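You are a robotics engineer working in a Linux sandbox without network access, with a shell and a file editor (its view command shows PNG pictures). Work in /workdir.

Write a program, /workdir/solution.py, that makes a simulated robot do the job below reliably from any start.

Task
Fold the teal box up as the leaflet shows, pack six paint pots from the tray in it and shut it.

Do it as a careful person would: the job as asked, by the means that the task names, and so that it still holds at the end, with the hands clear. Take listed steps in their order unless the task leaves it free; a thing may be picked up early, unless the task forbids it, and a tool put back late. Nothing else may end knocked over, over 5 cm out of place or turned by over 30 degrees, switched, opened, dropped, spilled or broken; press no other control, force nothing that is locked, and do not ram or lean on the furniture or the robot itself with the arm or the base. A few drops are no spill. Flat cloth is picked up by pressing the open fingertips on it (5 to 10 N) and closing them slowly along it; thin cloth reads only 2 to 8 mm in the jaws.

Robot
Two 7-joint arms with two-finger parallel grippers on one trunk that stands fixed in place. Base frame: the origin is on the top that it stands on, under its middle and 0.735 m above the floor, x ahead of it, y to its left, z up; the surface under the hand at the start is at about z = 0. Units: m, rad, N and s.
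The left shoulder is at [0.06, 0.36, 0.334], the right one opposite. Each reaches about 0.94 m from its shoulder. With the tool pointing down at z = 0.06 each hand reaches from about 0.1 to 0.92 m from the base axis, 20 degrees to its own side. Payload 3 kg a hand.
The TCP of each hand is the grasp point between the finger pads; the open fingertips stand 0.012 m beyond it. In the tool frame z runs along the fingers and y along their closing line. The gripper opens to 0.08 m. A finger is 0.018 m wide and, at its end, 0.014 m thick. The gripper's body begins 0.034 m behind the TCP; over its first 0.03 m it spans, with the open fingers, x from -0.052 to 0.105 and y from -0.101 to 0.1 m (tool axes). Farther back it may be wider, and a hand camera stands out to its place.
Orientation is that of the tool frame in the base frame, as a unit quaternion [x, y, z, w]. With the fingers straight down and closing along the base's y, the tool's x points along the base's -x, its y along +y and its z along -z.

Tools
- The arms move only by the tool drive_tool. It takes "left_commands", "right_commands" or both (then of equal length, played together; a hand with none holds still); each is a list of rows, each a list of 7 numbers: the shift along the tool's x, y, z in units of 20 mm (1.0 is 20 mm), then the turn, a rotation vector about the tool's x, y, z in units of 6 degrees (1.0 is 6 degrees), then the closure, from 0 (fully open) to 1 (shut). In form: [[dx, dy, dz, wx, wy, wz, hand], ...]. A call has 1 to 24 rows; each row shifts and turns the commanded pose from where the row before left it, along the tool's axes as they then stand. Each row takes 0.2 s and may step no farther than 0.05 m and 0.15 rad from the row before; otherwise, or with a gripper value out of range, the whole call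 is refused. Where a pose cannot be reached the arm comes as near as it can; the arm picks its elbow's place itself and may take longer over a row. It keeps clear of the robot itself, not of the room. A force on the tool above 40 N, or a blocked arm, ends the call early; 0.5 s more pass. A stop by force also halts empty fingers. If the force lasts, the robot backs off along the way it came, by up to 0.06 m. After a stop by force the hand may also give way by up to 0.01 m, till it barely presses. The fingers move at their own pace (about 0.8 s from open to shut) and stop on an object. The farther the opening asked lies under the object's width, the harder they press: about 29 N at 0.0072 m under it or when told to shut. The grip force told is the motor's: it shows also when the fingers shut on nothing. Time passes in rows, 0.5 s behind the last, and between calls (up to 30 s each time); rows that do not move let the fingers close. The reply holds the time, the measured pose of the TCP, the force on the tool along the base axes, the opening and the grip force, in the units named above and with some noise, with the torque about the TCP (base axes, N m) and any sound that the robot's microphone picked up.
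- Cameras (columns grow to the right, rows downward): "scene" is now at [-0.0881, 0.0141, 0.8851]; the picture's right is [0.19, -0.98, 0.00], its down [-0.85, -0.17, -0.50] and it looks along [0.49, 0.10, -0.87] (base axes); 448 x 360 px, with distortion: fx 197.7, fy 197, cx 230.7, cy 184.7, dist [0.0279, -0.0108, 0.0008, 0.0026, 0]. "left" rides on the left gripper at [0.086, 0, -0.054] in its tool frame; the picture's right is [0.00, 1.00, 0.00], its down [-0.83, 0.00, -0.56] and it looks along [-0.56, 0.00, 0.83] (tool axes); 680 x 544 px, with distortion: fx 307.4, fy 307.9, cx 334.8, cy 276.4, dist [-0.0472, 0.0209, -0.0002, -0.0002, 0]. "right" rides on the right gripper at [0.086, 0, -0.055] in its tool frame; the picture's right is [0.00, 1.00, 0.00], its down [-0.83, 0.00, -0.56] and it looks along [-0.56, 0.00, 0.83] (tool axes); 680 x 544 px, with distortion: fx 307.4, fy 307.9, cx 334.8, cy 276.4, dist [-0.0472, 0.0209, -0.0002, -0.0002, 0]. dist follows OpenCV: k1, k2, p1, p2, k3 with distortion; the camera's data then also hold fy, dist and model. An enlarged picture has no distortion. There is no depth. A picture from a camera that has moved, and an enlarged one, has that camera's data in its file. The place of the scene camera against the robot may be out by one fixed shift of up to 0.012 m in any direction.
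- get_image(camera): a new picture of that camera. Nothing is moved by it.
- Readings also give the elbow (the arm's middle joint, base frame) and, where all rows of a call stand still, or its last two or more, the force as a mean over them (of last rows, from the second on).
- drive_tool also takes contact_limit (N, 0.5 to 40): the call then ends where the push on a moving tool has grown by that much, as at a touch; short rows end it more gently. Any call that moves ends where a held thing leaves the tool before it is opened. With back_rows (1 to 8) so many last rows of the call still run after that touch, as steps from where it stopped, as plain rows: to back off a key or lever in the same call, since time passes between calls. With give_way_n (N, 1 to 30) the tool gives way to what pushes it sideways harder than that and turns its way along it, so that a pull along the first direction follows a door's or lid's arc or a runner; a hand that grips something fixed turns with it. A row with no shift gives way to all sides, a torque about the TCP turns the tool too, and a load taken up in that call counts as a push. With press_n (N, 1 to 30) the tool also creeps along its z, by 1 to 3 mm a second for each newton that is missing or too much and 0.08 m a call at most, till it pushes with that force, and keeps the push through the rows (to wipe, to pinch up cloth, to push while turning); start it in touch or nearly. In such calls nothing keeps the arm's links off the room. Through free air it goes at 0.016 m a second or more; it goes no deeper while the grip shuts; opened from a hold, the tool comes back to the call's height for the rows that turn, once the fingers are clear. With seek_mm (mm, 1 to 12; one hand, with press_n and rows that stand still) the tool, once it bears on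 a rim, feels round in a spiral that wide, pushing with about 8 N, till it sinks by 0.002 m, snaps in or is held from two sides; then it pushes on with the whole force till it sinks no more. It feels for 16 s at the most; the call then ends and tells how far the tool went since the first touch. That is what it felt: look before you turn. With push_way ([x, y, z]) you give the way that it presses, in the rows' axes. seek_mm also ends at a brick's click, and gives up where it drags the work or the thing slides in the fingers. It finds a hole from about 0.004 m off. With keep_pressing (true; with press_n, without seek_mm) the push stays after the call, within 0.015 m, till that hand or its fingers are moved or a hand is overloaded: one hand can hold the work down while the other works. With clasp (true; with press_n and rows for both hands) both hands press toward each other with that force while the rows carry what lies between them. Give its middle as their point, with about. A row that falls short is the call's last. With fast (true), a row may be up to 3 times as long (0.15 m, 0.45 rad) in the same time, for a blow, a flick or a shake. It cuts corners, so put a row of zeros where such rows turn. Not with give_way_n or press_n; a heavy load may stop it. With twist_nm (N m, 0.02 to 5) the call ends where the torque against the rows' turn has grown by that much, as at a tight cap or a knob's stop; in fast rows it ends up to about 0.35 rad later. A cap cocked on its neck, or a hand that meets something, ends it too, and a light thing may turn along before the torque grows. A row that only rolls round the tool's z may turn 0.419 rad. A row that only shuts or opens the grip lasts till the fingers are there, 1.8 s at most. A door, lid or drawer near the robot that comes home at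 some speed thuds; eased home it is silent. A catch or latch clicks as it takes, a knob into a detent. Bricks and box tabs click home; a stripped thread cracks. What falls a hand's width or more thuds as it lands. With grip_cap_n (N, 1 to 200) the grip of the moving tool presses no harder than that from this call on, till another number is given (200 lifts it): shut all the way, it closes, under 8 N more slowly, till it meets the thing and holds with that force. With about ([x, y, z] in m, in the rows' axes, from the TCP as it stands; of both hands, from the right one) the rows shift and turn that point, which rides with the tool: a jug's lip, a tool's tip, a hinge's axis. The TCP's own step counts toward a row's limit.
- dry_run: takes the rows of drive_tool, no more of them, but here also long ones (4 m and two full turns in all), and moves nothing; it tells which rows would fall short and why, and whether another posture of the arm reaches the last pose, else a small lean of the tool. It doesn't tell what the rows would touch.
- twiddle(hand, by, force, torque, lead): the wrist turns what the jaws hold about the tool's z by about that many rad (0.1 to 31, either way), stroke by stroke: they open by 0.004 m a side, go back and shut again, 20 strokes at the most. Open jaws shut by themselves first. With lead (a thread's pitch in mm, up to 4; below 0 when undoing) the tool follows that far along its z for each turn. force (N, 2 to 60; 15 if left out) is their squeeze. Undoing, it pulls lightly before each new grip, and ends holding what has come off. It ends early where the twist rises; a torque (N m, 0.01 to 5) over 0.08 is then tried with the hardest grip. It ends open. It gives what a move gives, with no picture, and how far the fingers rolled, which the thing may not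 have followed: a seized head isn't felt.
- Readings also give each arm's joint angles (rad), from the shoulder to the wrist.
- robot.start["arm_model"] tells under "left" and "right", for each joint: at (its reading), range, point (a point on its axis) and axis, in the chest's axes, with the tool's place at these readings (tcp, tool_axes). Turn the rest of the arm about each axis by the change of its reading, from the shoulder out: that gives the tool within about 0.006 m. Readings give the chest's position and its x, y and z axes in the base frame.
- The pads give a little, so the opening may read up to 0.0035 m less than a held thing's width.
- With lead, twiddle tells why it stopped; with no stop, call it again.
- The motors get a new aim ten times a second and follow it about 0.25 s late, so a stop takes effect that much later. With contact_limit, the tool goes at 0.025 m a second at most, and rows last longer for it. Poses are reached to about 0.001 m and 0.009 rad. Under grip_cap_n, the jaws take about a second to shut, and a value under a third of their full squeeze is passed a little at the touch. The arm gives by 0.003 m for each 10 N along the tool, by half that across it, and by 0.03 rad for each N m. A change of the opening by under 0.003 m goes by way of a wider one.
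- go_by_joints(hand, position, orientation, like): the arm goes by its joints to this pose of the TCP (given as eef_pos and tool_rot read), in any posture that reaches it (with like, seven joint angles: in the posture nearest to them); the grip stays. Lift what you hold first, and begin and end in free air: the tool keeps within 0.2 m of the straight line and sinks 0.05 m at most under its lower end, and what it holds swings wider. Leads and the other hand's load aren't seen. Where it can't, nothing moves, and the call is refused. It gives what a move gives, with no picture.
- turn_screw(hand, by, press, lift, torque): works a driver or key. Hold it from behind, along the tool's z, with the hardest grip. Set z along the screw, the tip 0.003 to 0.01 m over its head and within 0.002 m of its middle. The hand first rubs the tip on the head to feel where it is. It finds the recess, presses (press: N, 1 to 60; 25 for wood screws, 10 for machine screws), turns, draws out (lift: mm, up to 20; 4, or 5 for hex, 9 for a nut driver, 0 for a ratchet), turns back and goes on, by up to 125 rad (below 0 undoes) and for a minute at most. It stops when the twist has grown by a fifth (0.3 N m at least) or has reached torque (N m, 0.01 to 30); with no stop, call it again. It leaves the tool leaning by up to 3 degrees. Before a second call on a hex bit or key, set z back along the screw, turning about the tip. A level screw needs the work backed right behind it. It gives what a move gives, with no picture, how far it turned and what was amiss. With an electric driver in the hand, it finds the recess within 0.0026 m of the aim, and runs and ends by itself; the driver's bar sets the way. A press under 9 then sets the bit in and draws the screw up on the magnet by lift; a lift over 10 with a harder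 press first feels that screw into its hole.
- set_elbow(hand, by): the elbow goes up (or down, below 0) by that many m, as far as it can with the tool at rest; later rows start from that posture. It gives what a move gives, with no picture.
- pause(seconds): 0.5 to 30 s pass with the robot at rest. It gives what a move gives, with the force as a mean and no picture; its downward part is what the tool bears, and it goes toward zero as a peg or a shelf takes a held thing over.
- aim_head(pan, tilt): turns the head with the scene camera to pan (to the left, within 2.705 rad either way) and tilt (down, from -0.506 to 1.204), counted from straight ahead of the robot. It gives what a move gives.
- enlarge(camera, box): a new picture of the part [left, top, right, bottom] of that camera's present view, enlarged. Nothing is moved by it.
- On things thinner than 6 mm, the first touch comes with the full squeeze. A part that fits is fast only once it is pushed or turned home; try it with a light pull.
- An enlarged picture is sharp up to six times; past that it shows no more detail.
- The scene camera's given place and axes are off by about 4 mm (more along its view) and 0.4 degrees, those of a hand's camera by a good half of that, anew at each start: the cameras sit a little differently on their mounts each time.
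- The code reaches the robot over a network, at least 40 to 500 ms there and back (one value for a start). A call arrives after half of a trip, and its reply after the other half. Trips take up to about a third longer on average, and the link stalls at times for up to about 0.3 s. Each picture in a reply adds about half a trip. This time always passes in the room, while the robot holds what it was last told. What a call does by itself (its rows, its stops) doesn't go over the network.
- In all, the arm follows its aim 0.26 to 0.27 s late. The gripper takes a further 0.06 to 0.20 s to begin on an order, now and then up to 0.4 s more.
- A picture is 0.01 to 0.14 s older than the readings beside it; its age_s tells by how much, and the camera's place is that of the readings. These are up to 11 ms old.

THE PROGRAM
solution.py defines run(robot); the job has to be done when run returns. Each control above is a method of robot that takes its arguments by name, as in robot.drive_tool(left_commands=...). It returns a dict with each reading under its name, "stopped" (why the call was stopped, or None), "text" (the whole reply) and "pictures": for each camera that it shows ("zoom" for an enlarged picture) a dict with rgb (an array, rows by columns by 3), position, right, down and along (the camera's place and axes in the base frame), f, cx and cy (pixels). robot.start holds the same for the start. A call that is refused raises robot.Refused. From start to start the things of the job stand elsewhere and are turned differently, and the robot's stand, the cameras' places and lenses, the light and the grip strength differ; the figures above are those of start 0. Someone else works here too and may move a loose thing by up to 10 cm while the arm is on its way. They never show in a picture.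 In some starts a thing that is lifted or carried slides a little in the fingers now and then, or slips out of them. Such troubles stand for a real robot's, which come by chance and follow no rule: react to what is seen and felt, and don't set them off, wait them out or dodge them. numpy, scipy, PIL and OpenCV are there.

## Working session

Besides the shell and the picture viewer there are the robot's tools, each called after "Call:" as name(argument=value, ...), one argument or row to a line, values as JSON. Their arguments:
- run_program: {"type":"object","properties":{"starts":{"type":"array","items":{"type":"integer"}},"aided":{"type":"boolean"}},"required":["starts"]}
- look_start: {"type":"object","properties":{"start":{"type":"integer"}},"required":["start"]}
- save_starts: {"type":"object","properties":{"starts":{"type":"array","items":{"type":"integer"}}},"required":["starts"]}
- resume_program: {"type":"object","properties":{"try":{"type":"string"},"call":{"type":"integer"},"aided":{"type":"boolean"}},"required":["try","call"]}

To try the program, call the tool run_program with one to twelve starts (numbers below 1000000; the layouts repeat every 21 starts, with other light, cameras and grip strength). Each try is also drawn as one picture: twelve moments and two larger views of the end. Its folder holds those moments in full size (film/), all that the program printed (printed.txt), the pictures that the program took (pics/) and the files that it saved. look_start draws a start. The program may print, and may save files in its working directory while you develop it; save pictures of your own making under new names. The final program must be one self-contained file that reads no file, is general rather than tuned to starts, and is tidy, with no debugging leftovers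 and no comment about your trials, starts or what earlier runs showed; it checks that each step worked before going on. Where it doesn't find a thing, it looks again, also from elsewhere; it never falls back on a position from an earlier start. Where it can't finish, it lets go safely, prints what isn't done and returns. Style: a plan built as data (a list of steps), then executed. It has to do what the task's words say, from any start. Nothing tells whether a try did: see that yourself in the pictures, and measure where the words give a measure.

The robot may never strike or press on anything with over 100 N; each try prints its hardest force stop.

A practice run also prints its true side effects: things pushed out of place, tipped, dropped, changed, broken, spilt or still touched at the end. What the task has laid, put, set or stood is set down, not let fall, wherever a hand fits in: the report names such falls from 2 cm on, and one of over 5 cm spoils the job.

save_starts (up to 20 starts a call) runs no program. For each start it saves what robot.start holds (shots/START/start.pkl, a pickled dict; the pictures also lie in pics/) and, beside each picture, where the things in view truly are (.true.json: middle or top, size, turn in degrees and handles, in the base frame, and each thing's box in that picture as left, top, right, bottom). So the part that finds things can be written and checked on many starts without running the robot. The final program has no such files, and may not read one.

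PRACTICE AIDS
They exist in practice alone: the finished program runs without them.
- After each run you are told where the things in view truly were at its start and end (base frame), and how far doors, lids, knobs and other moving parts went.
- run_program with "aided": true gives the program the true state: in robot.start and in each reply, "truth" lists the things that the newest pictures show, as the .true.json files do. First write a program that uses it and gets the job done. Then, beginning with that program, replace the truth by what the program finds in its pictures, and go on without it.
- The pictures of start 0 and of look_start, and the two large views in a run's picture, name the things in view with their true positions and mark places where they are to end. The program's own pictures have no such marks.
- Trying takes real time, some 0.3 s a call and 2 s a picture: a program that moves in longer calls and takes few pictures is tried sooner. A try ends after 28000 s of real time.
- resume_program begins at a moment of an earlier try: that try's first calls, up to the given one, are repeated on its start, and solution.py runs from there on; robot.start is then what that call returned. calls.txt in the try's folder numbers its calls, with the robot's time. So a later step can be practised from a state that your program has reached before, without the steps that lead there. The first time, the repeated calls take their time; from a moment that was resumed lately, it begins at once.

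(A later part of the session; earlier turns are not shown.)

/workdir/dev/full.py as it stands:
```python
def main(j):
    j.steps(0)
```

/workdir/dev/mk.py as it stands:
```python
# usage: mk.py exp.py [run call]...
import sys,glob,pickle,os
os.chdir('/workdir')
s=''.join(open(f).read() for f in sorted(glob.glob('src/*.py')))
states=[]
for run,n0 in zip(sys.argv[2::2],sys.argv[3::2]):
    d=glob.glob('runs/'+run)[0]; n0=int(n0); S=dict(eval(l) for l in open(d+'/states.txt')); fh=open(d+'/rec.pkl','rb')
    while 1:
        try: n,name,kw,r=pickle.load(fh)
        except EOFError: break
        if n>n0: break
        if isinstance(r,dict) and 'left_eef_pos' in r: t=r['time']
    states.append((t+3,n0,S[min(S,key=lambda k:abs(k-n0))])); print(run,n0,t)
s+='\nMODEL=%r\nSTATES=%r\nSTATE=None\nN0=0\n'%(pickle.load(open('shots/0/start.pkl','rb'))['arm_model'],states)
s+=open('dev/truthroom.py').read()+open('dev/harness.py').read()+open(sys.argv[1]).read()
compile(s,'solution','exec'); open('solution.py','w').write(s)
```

```bash
cd /workdir && cat src/80_job.py
```

```text
# ---------------------------------------------------------------- the job

HOLD_FORCE, DRAG_FORCE, LIGHT_FORCE, BRACE_FORCE = 25, 15, 15, 12
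TRIES = 5
ARM_STIFFNESS = 2400                    # N/m
PRIED = 14                              # degrees from which a finger gets behind a panel
STEEP = 42                              # degrees from which the front ears slide down the front wall
HEAD = {"pan": 0.3, "tilt": 1.1}
SEARCH = {"leaflet": ((0.5, 0.1, -90), (0.22, 0.35, 45)),       # the middle and the spread of the places searched
          "tray": ((0.3, 0.05, 0), (0.3, 0.45, 90)), "box": ((0.25, 0.1, -40), (0.3, 0.35, 180))}
NEARBY = 0.11, 0.11, 40
RIM, FLAT_AREA, BASE_AREA = ((-65, RIM_Y), (65, RIM_Y)), ((-66, -170), (66, 258)), ((-50, 0), (50, 55))


class Job:
    def __init__(self, robot):
        self.rig = Rig(robot)
        chest = np.array(robot.start["chest position"])
        self.arms = {hand: Arm(robot.start["arm_model"][hand], chest) for hand in HANDS}
        self.room = Room([arm.points[0] for arm in self.arms.values()])
        self.rng = np.random.default_rng(0)
        self.planner = Planner(self.arms, self.room, self.rng)
        self.eyes, self.overview = Eyes(self.rng), None
        self.box = Box(*SEARCH["box"][0])
        self.holding, self.hover = None, None       # the hand that holds the card down, and the height it came from
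        self.way_back = []                          # to where a pot in the jaws was taken
        self.headroom = dict.fromkeys(HANDS, 0.31)  # how high each hand has to rise to be clear of everything
        self.begun, self.guesses = (), []           # the latest options, and states in which a failed step may leave the box

    def attempt(self, step):
        """Do a step; where it goes wrong, step back, look at everything anew and try again."""
        self.planner.shunned, self.guesses = [], []
        for tries in range(TRIES):
            try:
                if tries:
                    self.survey()
                getattr(self, step.action)(*step.args)
                return True
            except (Failed, self.rig.robot.Refused) as trouble:
                print(f"Trying to {step.title}: {trouble}")
                self.planner.shunned += self.begun[-1:]
        return False

    # ------------------------------------------------------------ getting the arms about

    def withdraw(self):
        """Let go of whatever the hands hold, a pot where it was taken, and bring both out of the way."""
        for hand in sorted(HANDS, key=lambda hand: hand == self.holding):
            if self.way_back and self.rig.squeezes(hand):
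                self.rig.lift(hand, self.way_back[0].p[2])
                self.rig.drive(hand, self.way_back[:1])
                self.rig.drive(hand, self.way_back[1:], contact_limit=5)
                self.rig.grip(hand, self.rig.opening(hand) + 12)
            elif CARD / 2 < self.rig.opening(hand) < 38:
                self.rig.grip(hand, min(4 * self.rig.opening(hand) + 12, 70))
            self.rig.lift(hand, self.headroom[hand])
        self.holding, self.way_back, self.headroom = None, [], dict.fromkeys(HANDS, 0.16)
        if not self.travel([(hand, self.planner.parked[hand], 0) for hand in HANDS]):
            raise Failed("the arms find no way back")

    def obstacles(self):
        return np.vstack([self.room.pot_points(), self.box.raised_points()])

    def routes(self, legs, direct):
        """Routes for a series of (hand, joints, gap), one arm moving at a time; None if one of them is blocked."""
        q, found = {hand: self.rig.joints(hand) for hand in HANDS}, []
        for hand, goal, gap in legs:
            if length(goal - q[hand]) < 0.02:
                continue
            route = self.planner.route(hand, q[hand], goal, q[OTHER[hand]], self.obstacles(),
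                                       max(gap, self.rig.gap[hand]), direct)
            if route is None:
                return None
            found += [(hand, via) for via in route]
            q[hand] = goal
        return found

    def travel(self, legs):
        """Bring one arm or both to their postures, with the other out of the way first if need be."""
        asides = [[]] + [[(hand, self.planner.parked[hand], 0)] for hand in HANDS if not self.holding]
        refusals = 0
        for aside, order in itertools.product([[]] + asides, itertools.permutations(legs)):
            moves = self.routes(aside + list(order), direct=not refusals) if refusals < 3 else None
            if moves is not None:
                if all(self.rig.swing(hand, self.arms[hand], q) for hand, q in moves):
                    return True
                refusals += 1
        return False

    def begin(self, *options):
        legs = [(option.hand, option.q[0], option.path.legs[0][0].gap) for option in options]
        self.begun, idle = options, OTHER[options[0].hand]
        if len(options) == 1 and self.planner.berth(options[0], self.rig.joints(idle)) < 0.04:
            legs.insert(0, (idle, self.planner.parked[idle], 0))
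        plans = {option.hand: self.box.placed(key_ways(option.path)) for option in options}
        if not (self.travel(legs) and self.rig.reaches(plans)):
            return False
        for option in options:
            gap = option.path.legs[0][0].gap
            if gap != self.rig.gap[option.hand]:
                self.rig.grip(option.hand, gap)
        return True

    def let_go(self):
        if self.holding:
            hand, self.holding = self.holding, None
            self.rig.lift(hand, self.hover)

    def better_place(self, works, holds=()):
        place = self.planner.easiest_place(self.box, works, holds)
        if place is None:
            raise Failed("the arms reach it nowhere")
        return place

    def take_up(self, works, holds=(), force=HOLD_FORCE):
        """Have one hand hold the card and the other stand at the start of a path. Gives that hand and the path's legs."""
        for _, *options in self.planner.choices(self.box, works, holds):
            if self.begin(*options):
                self.check_unmoved()
                if holds:
                    down = options[0].path.legs[0]
                    self.holding, self.hover = options[0].hand, down[0].p[2] * MM
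                    self.follow(self.holding, down, rest=1)
                    self.rig.press(self.holding, force)
                return options[-1].hand, options[-1].path.legs
        return None

    def ready(self, works, holds, force=HOLD_FORCE):
        """Take up a move, with the box moved first if the arms cannot do it where it lies."""
        for attempt in range(3):
            if attempt:
                self.move_box(self.better_place(works, holds))
            taken = self.take_up(works, holds, force)
            if taken:
                return taken
        raise Failed("it is out of the arms' reach")

    def follow(self, hand, ways, **options):
        self.rig.drive(hand, self.box.placed(ways), **options)

    def check_pinch(self, hand):
        if not CARD / 2 < self.rig.opening(hand) < 4 * CARD:
            raise Failed("the jaws do not hold the card")

    def check_fold(self, name, expected, least):
        self.let_go()
        self.box.folds[name] = expected
        self.look(name)
        if self.box.folds[name] < least:
            raise Failed(f"the {name} stands at only {self.box.folds[name]:.0f} degrees")

    # ------------------------------------------------------------ looking

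    def view(self, camera, around=None):
        """A new view from a camera. The scene camera's can be enlarged around some points."""
        if around is None:
            picture = self.rig.robot.get_image(camera=camera)["pictures"][camera]
        else:
            picture = self.rig.robot.enlarge(camera=camera, box=self.overview.frame(around))["pictures"]["zoom"]
        joints, gaps = ({hand: read(hand) for hand in HANDS} for read in (self.rig.joints, self.rig.opening))
        return View(camera, picture, self.eyes.mounts, self.planner.hiders(joints, gaps, camera))

    def views(self, *clouds):
        """Each set of points from the scene camera, and all from the hands that are near them."""
        near = [hand for hand in HANDS if length(np.vstack(clouds) - self.rig.pose(hand)[0]).min() < 0.26]
        return [self.view("scene", cloud) for cloud in clouds] + [self.view(hand) for hand in near]

    def hover_over(self, spot, hand, closing):
        choices = self.planner.choices(self.box, view_paths(self.box.local(spot), closing), hands=[hand])
        return any(self.begin(option) for _, option in choices)

    def vantages(self, *clouds):
        """Views of some sets of points: as the arms stand, then with them out of the way, then with a hand above."""
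        yield self.views(*clouds)
        self.withdraw()
        yield self.views(*clouds)
        for closing, cloud, hand in itertools.product((90, 270), clouds, HANDS):
            if self.hover_over(cloud.mean(0), hand, closing):
                yield self.views(*clouds)

    def survey(self):
        self.withdraw()
        self.rig.take(self.rig.robot.aim_head(**HEAD))
        self.overview = self.view("scene")
        for name in PLATES:
            place, seen, _ = self.eyes.find_plate(name, self.overview, *SEARCH[name])
            if seen < 0.25:
                raise Failed(f"the {name} cannot be made out")
            setattr(self.room, name, place)
        views = [self.view("scene", TABLE_CORNERS)]
        fits = [self.eyes.find_box(self.box.folded(guess), views, SEARCH["box"][1], list(guess)) for guess in [{}] + self.guesses]
        self.box = max((fit.sighting for fit in fits), key=lambda sighting: sighting.score).box
        self.look()
        self.look_at_pots(anew=True)

    def calibrate(self, *closings):
        """Views of the blank from several sides show how each camera really sits on its mount."""
        for hand, closing in itertools.product(HANDS, closings):
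            if self.hover_over(self.box.world(50 * Y), hand, closing):
                self.look()
        self.survey()

    def believe(self, fit, *folds):
        if fit.sure(folds):
            self.box = fit.sighting.box
            self.eyes.learn(fit)
        return fit.sure(folds)

    def look(self, *folds):
        """Measure where the box lies, and for certain how some of its folds stand."""
        for views in self.vantages(self.box.points()):
            if self.believe(self.eyes.find_box(self.box, views, NEARBY, folds), *folds):
                return
        raise Failed("the box cannot be made out")

    def see_pots(self, views, believed):
        """The pots in some views, and those believed to stand elsewhere. False if they do not add up."""
        lids = [(length(lid - view.position) ** 2 / view.position[2], lid) for view in views for lid in find_lids(view)]
        lids = [lid for _, lid in sorted(lids, key=lambda pair: pair[0]) if self.room.leaflet_distance(lid) > 0]
        for pots in (distinct(lids), distinct(lids + believed)):
            if len(pots) == POTS:
                self.room.pots = pots
                return True
        return False

    def look_at_pots(self, anew=False):
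        tray = SQUARE * 0.2 + self.room.tray * (1, 1, 0)
        seen = []
        for views in self.vantages(tray, self.box.world(SQUARE * 120)):
            seen += views
            if self.see_pots(seen, [] if anew else self.room.pots):
                return
        raise Failed("not all pots are to be seen standing")

    def check_unmoved(self):
        """As far as can be seen from here, nothing has been moved while the arms were on their way."""
        planned, self.overview = self.box, self.view("scene")
        fit = self.eyes.find_box(planned, self.views(planned.points()), NEARBY)
        self.believe(fit)
        if fit.sighting.box.gone(planned) > 0.015 and fit.doubt < 0.005 or fit.sighting.score < -10:
            raise Failed("the box is not where it was")
        for name in PLATES:
            _, there, here = self.eyes.find_plate(name, self.overview, getattr(self.room, name), NEARBY)
            if there > max(here + 0.15, 0.25):
                raise Failed(f"the {name} is not where it was")

    # ------------------------------------------------------------ moving the box

    def bring(self, *place):
        self.move_box(self.room.settle(self.box.moved(place)))

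    def move_box(self, goal):
        for _ in range(16):
            if self.box.gone(self.box.moved(goal)) < 0.015:
                return
            boxes = [self.box.moved(place) for place in self.room.slide(self.box, goal)]
            if not any(move(boxes[:count]) for count in (None, 7, 4, 2) for move in (self.carry, self.drag)):
                raise Failed("neither hand can move the box")
            self.look()
        raise Failed("the box does not follow the hand")

    def drag(self, boxes):
        gone = np.cumsum([a.gone(b) for a, b in zip(boxes, boxes[1:])])
        boxes = boxes[:2 + np.searchsorted(gone, 0.9 * gone[-1] / np.ceil(gone[-1] / 0.17))]
        taken = self.take_up(drag_paths(boxes, self.rng))
        if taken:
            hand, (down, along, leave) = taken
            self.follow(hand, down, rest=1)
            self.rig.press(hand, DRAG_FORCE)
            self.follow(hand, along, may_stop=True, press_n=DRAG_FORCE, push_way=self.rig.downward(hand))
            self.box = min(boxes, key=lambda box: length(box.world(down[-1].p) - self.rig.pose(hand)[0]))
            self.rig.lift(hand, leave[0].p[2] * MM)
        return taken

    def carry(self, boxes):
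        paths = carry_paths(boxes)
        taken = paths and self.take_up(paths)
        if taken:
            self.lead(taken[0], *taken[1])
            self.box = boxes[-1]
        return taken

    def lead(self, hand, down, along, leave):
        """Pinch the card, take it along some ways and let it go."""
        self.follow(hand, down)
        self.rig.grip(hand, 0)
        self.check_pinch(hand)
        self.follow(hand, along, rest=1)
        self.check_pinch(hand)
        self.rig.grip(hand, leave[0].gap)
        self.follow(hand, leave)

    # ------------------------------------------------------------ folding

    def skim(self, hand, way):
        """Go down to just over the table in ever smaller steps, by what the arm reads and feels."""
        height = way.p[2] * MM
        for _ in range(7):
            z = self.rig.pose(hand)[0][2]
            if self.rig.force(hand)[2] > 1.8:
                height = max(height, z + 0.5 * MM)
            if -0.2 * MM < z - height < 0.5 * MM:
                break
            self.rig.shift(hand, 0.8 * (height - z) * UP, way.speed, rest=3)
        if self.rig.force(hand)[2] > 3:
            raise Failed("the fingertip came down on something")

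    def pry(self, name, area, least=PRIED):
        holds = hold_paths(area, [{name: 35}, {name: 65}], self.rng)
        hand, (down, low, bite, lift, leave) = self.ready(pry_paths(name), holds)
        self.follow(hand, down, rest=1)
        self.skim(hand, *low)
        self.follow(hand, bite, rest=2)
        self.follow(hand, lift + leave)
        self.check_fold(name, spring_back(55), least)

    def fold_up(self, name, to, pry_area, sweep_area):
        if self.box.folds[name] > spring_back(to) - 6:
            return
        if self.box.folds[name] < PRIED:
            self.pry(name, pry_area)
        holds = hold_paths(sweep_area, [{name: a} for a in np.linspace(self.box.folds[name], to, 6)], self.rng)
        hand, (down, fold, back, leave) = self.ready(sweep_paths(self.box, name, to), holds)
        self.follow(hand, down + fold, rest=2)
        self.follow(hand, back + leave)
        self.check_fold(name, spring_back(to), spring_back(to) - 10)

    def turn_ear(self, name):
        holds = hold_paths(FLAT_AREA, [{name: a} for a in range(0, 151, 30)], self.rng)
        hand, legs = self.ready(ear_paths(self.box, name), holds)
        self.lead(hand, *legs)
        self.check_fold(name, spring_back(EAR_TURN), 55)

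    def raise_front(self):
        if self.box.folds["wall top"] + self.box.folds["inner wall"] > 70:
            return self.fold_up("front wall", 92, BASE_AREA, BASE_AREA)
        if sum(self.box.folds[name] for name in LATCHED) < PRIED - 3:
            self.pry("inner wall", ((-40, -40), (40, 120)), PRIED - 5)
        for dip in (0, 10, 16):
            if self.box.folds["front wall"] < STEEP:
                holds = hold_paths(BASE_AREA, [rolled(91, 10, 58)], self.rng)
                hand, (down, push, leave) = self.ready(front_paths(dip), holds)
                self.follow(hand, down + push, rest=2)
                self.follow(hand, leave)
                self.box.folds["inner wall"] = spring_back(65)
                self.check_fold("front wall", spring_back(91), PRIED)

    def roll_in(self):
        if self.box.folds["front wall"] > 85 and "click" in self.rig.heard:
            return
        if self.box.folds["front wall"] < STEEP - 4:
            self.raise_front()
        self.guesses = [LATCHED, rolled(48, 36, 72), rolled(45, 60, 40), rolled(5, 90, 25)]
        hand, (down, over, leave) = self.ready(roll_paths(), brace_paths(self.box), BRACE_FORCE)
        self.rig.heard = ""
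        self.follow(hand, down + over[:-1])
        self.follow(hand, over[-1:], rest=5, may_stop=True)
        latched = self.rig.opening(hand) > 2 * CARD and any(self.seat_tabs(hand) for _ in range(TRIES))
        self.rig.grip(hand, 36 if latched else 70)
        self.rig.lift(hand, leave[0].p[2] * MM)
        if not latched:
            raise Failed("the tabs did not click into their slots")
        self.box.folds.update({name: 90 for name in PANELS if "side" in name or "front" in name}, **LATCHED)
        self.check_fold("front wall", 90, 80)

    def seat_tabs(self, hand):
        """The jaws squeeze the tabs over their slots and go slack, while the palm presses the wall down. True at a click."""
        inward = self.box.axes[:, 1]
        self.rig.bear(hand, (30, 30), None, (26 - self.rig.opening(hand)) / 2 * MM * inward)
        for _ in range(3):
            miss = PALM_CLEAR * MM - self.rig.pose(hand)[0][2]
            if abs(miss) > 1.5 * MM:
                self.rig.bear(hand, (30, 30), None, miss * UP)
        self.rig.bear(hand, (0, 0), None, -8 * MM * inward)
        self.let_go()                       # braced sides lean in under the wall's top and would block it
        for *gaps, newtons in SEATING:
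            if "click" not in self.rig.heard:
                ease = np.clip((self.rig.force(hand) @ inward - 1) / ARM_STIFFNESS, -3 * MM, 3 * MM)
                self.rig.bear(hand, gaps, newtons, ease * inward)
        self.rig.bear(hand, (17, 17), 2)
        return "click" in self.rig.heard

    def clamp_ear(self, name):
        hand, (down, fold, leave) = self.ready(clamp_paths(self.box, name), hold_paths(RIM, AS_IT_IS, self.rng, RIM_HEIGHT))
        self.follow(hand, down + fold, rest=3)
        self.follow(hand, leave)
        self.check_fold(name, spring_back(170), 80)

    def raise_lid(self):
        if self.box.folds["back wall"] > 12:
            return
        hand, legs = self.ready(raise_paths(), hold_paths(RIM, AS_IT_IS, self.rng, RIM_HEIGHT), LIGHT_FORCE)
        self.lead(hand, *legs)
        self.check_fold("back wall", 22, 12)

    # ------------------------------------------------------------ packing and shutting

    def pack(self, count):
        """Put pots into the box until so many are seen in it."""
        for _ in range(2 * POTS):
            self.look_at_pots(anew=count == POTS)
            packed = [self.box.local(pot) for pot in self.room.pots if self.box.holds(pot)]
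            if len(packed) >= count:
                return
            self.pack_one(next_spot(packed, self.rng))
            self.look()
        raise Failed("the pots do not stay in the box")

    def pack_one(self, spot):
        """Put a pot on a spot in the box. If no hand can, move a pot on the tray or else the box, so that one can."""
        goal, bearings = np.append(spot[:2], CARD + POT_HEIGHT), (spot[2], spot[2] + 180)
        loose = sorted((pot for pot in self.room.pots if not self.box.holds(pot)), key=lambda pot: length(pot - self.box.origin))
        if any(self.transfer(pot, goal, bearings) for pot in loose):
            return
        handy = self.room.handy_spot(self.box.origin, loose[0])
        if length(handy - loose[0]) < 0.03:
            self.move_box(self.better_place(pot_paths(goal, goal, bearings)))
        elif not self.transfer(loose[0], self.box.local(handy), range(0, 360, 90), (0, -14, 14, -27, 27)):
            raise Failed("no pot is within reach")

    def transfer(self, pot, goal, *manner):
        choices = self.planner.choices(self.box, pot_paths(self.box.local(pot), goal, *manner), spare=pot)
        option = next((option for _, option in choices if self.begin(option)), None)
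        if not option:
            return False
        hand, (down, across, settle, leave) = option.hand, option.path.legs
        down = self.box.placed(down + across[:1])
        self.check_unmoved()
        others = [other for other in self.room.pots if other is not pot]
        seen = self.see_pots([self.view(hand)], others)
        shift = min((other - pot for other in self.room.pots), key=length)
        if not seen or length(shift) > 0.012:
            raise Failed("a pot is not where it was")
        hover, low, lifted = (way._replace(p=way.p + shift) for way in down)
        self.rig.drive(hand, [hover, low], rest=1)
        self.way_back = [way._replace(gap=0) for way in (lifted, low)]
        self.rig.grip(hand, 0)
        for ways in ([lifted], self.box.placed(across[1:-1])):
            self.check_pot(hand)
            self.rig.drive(hand, [way._replace(gap=0) for way in ways])
        self.check_pot(hand)
        self.check_unmoved()
        self.follow(hand, [across[-1]._replace(gap=0)])
        self.follow(hand, [settle[0]._replace(gap=0)], contact_limit=5)
        self.rig.grip(hand, POT_RELEASE)
        self.way_back = []
        self.follow(hand, leave)
        self.room.pots = others
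        return True

    def check_pot(self, hand):
        if abs(self.rig.opening(hand) - 2 * POT_RADIUS) > 6:
            raise Failed("the jaws do not hold the pot")

    def shut(self):
        if self.box.folds["lid"] > 84:
            return
        hand, (down, over, tuck, shut, leave) = self.ready(shut_paths(self.box), steady_paths(self.rng), BRACE_FORCE)
        self.guesses = [{"back wall": 38, "lid": angle, "lid flap": 55} for angle in (5, 25, 45)] + [lid_folds(180, 90)]
        self.headroom[hand] = 0.29
        self.follow(hand, down + over)
        for way in tuck:
            self.follow(hand, [way])
        self.holding = None
        self.rig.shift(OTHER[hand], 0.012 * UP)
        self.rig.shift(OTHER[hand], -0.04 * self.rig.aim[OTHER[hand]][1][:, 2])
        self.follow(hand, shut, rest=1)
        self.rig.lift(hand, leave[0].p[2] * MM)
        self.box.folds.update({"back wall": 90, "lid flap": 90})
        self.check_fold("lid", 90, 84)

    def finish(self):
        self.withdraw()
        self.check_fold("lid", 90, 84)
```

```bash
cd /workdir && cat dev/harness.py && python3 dev/mk.py dev/full.py && cat dev/lg.sh dev/ff.sh dev/st.sh
```

```text
# ---- dev harness
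import pickle,os,time,traceback
np.set_printoptions(suppress=True,precision=3,linewidth=200)
MOM=False; _LOG=None; T0=time.time()
def log(*a):
    global _LOG
    if _LOG is None: _LOG=open('log.txt','w')
    print(*a,file=_LOG,flush=True)
SHORT={n:''.join(w[0] for w in n.split()).upper() for n in PANELS}; SHORT.update({'lid':'LID','lid flap':'FLAP'})
class Spy:
    def __init__(s,robot,start): s.r=robot; s.start=start; s.Refused=robot.Refused; s.n=N0; s.job=None
    def __getattr__(s,name):
        def call(**kw):
            s.n+=1; j=s.job
            try: r=getattr(s.r,name)(**kw)
            except s.Refused as e:
                pickle.dump((s.n,name,kw,str(e)),open('rec.pkl','ab')); log(s.n,'REFUSED',name,e); s.n-=1; raise
            pickle.dump((s.n,name,kw,{k:v for k,v in r.items() if k!='pictures'}),open('rec.pkl','ab'))
            if 'truth' in r and j: j.eat(r['truth'])
            if r.get('pictures') and j: j.npics+=1
            if name=='dry_run' and 'short' in r['text']: log('   DRY',r['text'][:200])
            if name in('drive_tool','go_by_joints') and j and j.box:
                h=kw.get('hand') or ('left' if 'left_commands' in kw else 'right'); B=j.box.axes
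                f=lambda h:np.round(np.array(r.get(h+'_mean force',r[h+'_force']))@B,1)
                ex=[l for l in r['text'].split('\n') if not l.startswith(('time','left_','right_','chest','head','left joints','right joints','stops so'))]
                if name=='go_by_joints': log('%d t%.0f %s swing dq=%.2f'%(s.n,r['time'],h[0],abs(np.array(r[h+'_joint angles'])-kw['like']).max()),*ex)
                else: log('%d t%.0f %s'%(s.n,r['time'],h[0]),np.round(j.box.local(np.array(r[h+'_eef_pos'])),1),'F',f(h),'M',np.round(np.array(r.get(h+'_mean moment',r[h+'_moment']))@B,2) if MOM else '','o%.1f'%(r[h+'_opening']*1000),'h%.0f'%f(OTHER[h])[2],*ex)
            return r
        return call
class TruthJob(Job):
    true=None; step=-1; npics=0; tpots=[]
    def __init__(s,robot):
        st=dict(robot.start)
        if 'arm_model' not in st: st['arm_model']=MODEL
        if 'left_eef_pos' not in st: st.update(robot.pause(seconds=0.5))
        global STATE,N0
        if STATES: _,N0,STATE=min(STATES,key=lambda x:abs(x[0]-st['time']))
        s.spy=Spy(robot,st); super().__init__(s.spy); s.spy.job=s; s.shown={}
        if STATE:
            s.box=Box(*STATE['place'],STATE['folds']); s.room.leaflet=np.array(STATE['leaflet']); s.room.tray=np.array(STATE['tray']); s.room.pots=[np.array(p) for p in STATE['pots']]
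            if 'mounts' in STATE: s.eyes.mounts=np.array(STATE['mounts']); s.eyes.knowledge=np.array(STATE['knowledge'])
            s.overview=s.view('scene')
        find=s.eyes.find_box
        def find_box(box,views,spread,changed=()):
            pickle.dump(dict(call=s.spy.n,step=s.step,place=box.place,folds=box.folds,views=[v.rec for v in views],spread=spread,changed=changed,mounts=s.eyes.mounts,knowledge=s.eyes.knowledge,true=s.true and (s.true.place,dict(s.true.folds))),open('looks.pkl','ab'))
            return find(box,views,spread,changed)
        s.eyes.find_box=find_box
    def eat(s,T):
        T=T or []; got=False
        for t in T:
            if t['name']=='teal box': s.true=Box(*t['centre'][:2],t['yaw'],s.true.folds if s.true else {}); s.tilt=t['tilt']; got=True
            if t['name']=='paint pot':
                p=np.r_[t['centre'][:2],t['foot_top_z'][1]]; s.tpots=[q for q in s.tpots if length(q-p)>0.03]+[p]
                if t['tilt']>5: log('POT TILT %s %s'%(t['centre'],t['tilt']))
        for t in T:
            if s.true and t['name'][9:] in PANELS and 'now' in t: s.true.folds[t['name'][9:]]=t['now']
        if got:
            F=s.true.frames(); A=[np.zeros(3)]; B=[s.true.origin]; p0=s.true.place
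            for n,t in {t['name'][9:]:t for t in T if 'pivot' in t and t['name'][9:] in PANELS}.items():
                h=PANELS[n].hinge*((109.25/84,1,1) if 'ear' in n else 1); a=F[n][0]@h+F[n][1]
                if length((s.true.world(a)-t['pivot'])[:2])<0.004: A.append(a); B.append(t['pivot'])
            s.true=s.true.moved(optimize.least_squares(lambda p:np.r_[(Box(*p).world(A)-B)[:,:2].ravel()/MM,p[2]-p0[2]],p0,x_scale=[MM,MM,1]).x)
    def view(s,camera,around=None):
        v=super().view(camera,around); v.rec=(camera,s.npics-1,{h:s.rig.joints(h) for h in HANDS},{h:s.rig.opening(h) for h in HANDS}); return v
    def believe(s,fit,*folds):
        ok=super().believe(fit,*folds); g=fit.sighting; b=g.box; t=s.true; out=[]
        for n in FOLDS:
            a=b.folds[n]; e=a-t.folds.get(n,0) if t else 0
            if abs(a-s.shown.get(n,0))>3 or abs(e)>6 or n in folds: out.append('%s=%.0f'%(SHORT[n],a)+('(%+.0f)'%e if abs(e)>2 else '')); s.shown[n]=a
        log('    V%d'%s.spy.n,'' if ok else 'UNSURE','a%.2f n%d d%.1f'%(g.agreement,len(g.met),fit.doubt/MM),np.round(b.place*(1000,1000,1)),'e%s'%np.round([*t.local(b.origin)[:2],wrap(b.place[2]-t.place[2])],1) if t else '',*out,'tilt%d'%s.tilt if t and s.tilt else '')
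        return ok
    def see_pots(s,views,believed):
        ok=super().see_pots(views,believed)
        log('    pots',ok,np.round(s.box.local(np.array(s.room.pots).reshape(-1,3))[:,:2]).astype(int).tolist(),np.round([min(length((p-q)[:2]) for q in s.tpots)/MM for p in s.room.pots],1) if s.tpots else '')
        return ok
    def begin(s,*options):
        for o in options:
            w=o.path.legs[:2][-1][0]; R=w.R
            log('  opt %s c%.2f p%s cam%.0f lean%s gap%d'%(o.hand[0],o.cost,np.round(w.p[:2]),bearing(R[:,0]),np.round(np.degrees(-R[:2,2])),w.gap))
        ok=super().begin(*options)
        if not ok: log('  NOBEGIN')
        return ok
    def better_place(s,*a):
        log('  BETTER?'); p=super().better_place(*a); log('  BETTER',p); return p
    def mark(s,tag):
        log('==',tag,'call',s.spy.n,'real %.0f cpu %.0f'%(time.time()-T0,time.process_time()))
        with open('states.txt','a') as f: print(repr((s.spy.n,dict(place=s.box.place.tolist(),folds={k:float(v) for k,v in s.box.folds.items()},leaflet=s.room.leaflet.tolist(),tray=s.room.tray.tolist(),pots=[p.tolist() for p in s.room.pots],mounts=s.eyes.mounts.tolist(),knowledge=s.eyes.knowledge.tolist()))),file=f)
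    def steps(s,a,b=None):
        for s.step,st in list(enumerate(PLAN))[a:b]:
            if not s.attempt(st): log('GAVE UP'); s.attempt(Step('let go','withdraw')); return
            s.mark('%d %s'%(s.step,st.title))
    def park(s): s.let_go(); assert s.travel([(h,s.planner.parked[h],0) for h in HANDS])
_print=print
def print(*a,**k):
    if not k: log('!!',*a)
    _print(*a,**k)
def run(robot):
    try: main(TruthJob(robot))
    except Exception: log(traceback.format_exc()[-500:])
#!/bin/bash
cd /workdir; d=$(ls -d runs/${1}* | tail -1); echo $d $(date +%T); cat $d/log.txt | grep -v 'swing dq=0.0[0-9]$' | grep -v '^ *[~^]*$' | grep -v '^ *T$' | sed "s/  */ /g; s/\[ /[/g; s/ \]/]/g; s/'//g; s/\. / /g; s/\.\]/]/g" | cut -c1-260
#!/bin/bash
# lines before each failure: ff.sh RUN [before] [max]
/workdir/dev/lg.sh $1 | grep -m ${3:-1} -B ${2:-10} '^!!' | sed 's/ M o/ o/; s/(the readings are from after the stop); the commanded pose is now the measured one//' | cut -c1-170
#!/bin/bash
# log of one step: st.sh RUN STEP [maxlines] [skip]
/workdir/dev/lg.sh $1 | sed -n "/^== $(($2-1)) /,/^== $2 /p" | sed 's/ M o/ o/; s/(the readings are from after the stop); the commanded pose is now the measured one//; s/the force on the tool passed its limit//; s/ t[0-9]* / /' | cut -c1-150 | head -${3:-30} | tail -n +${4:-1}
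```

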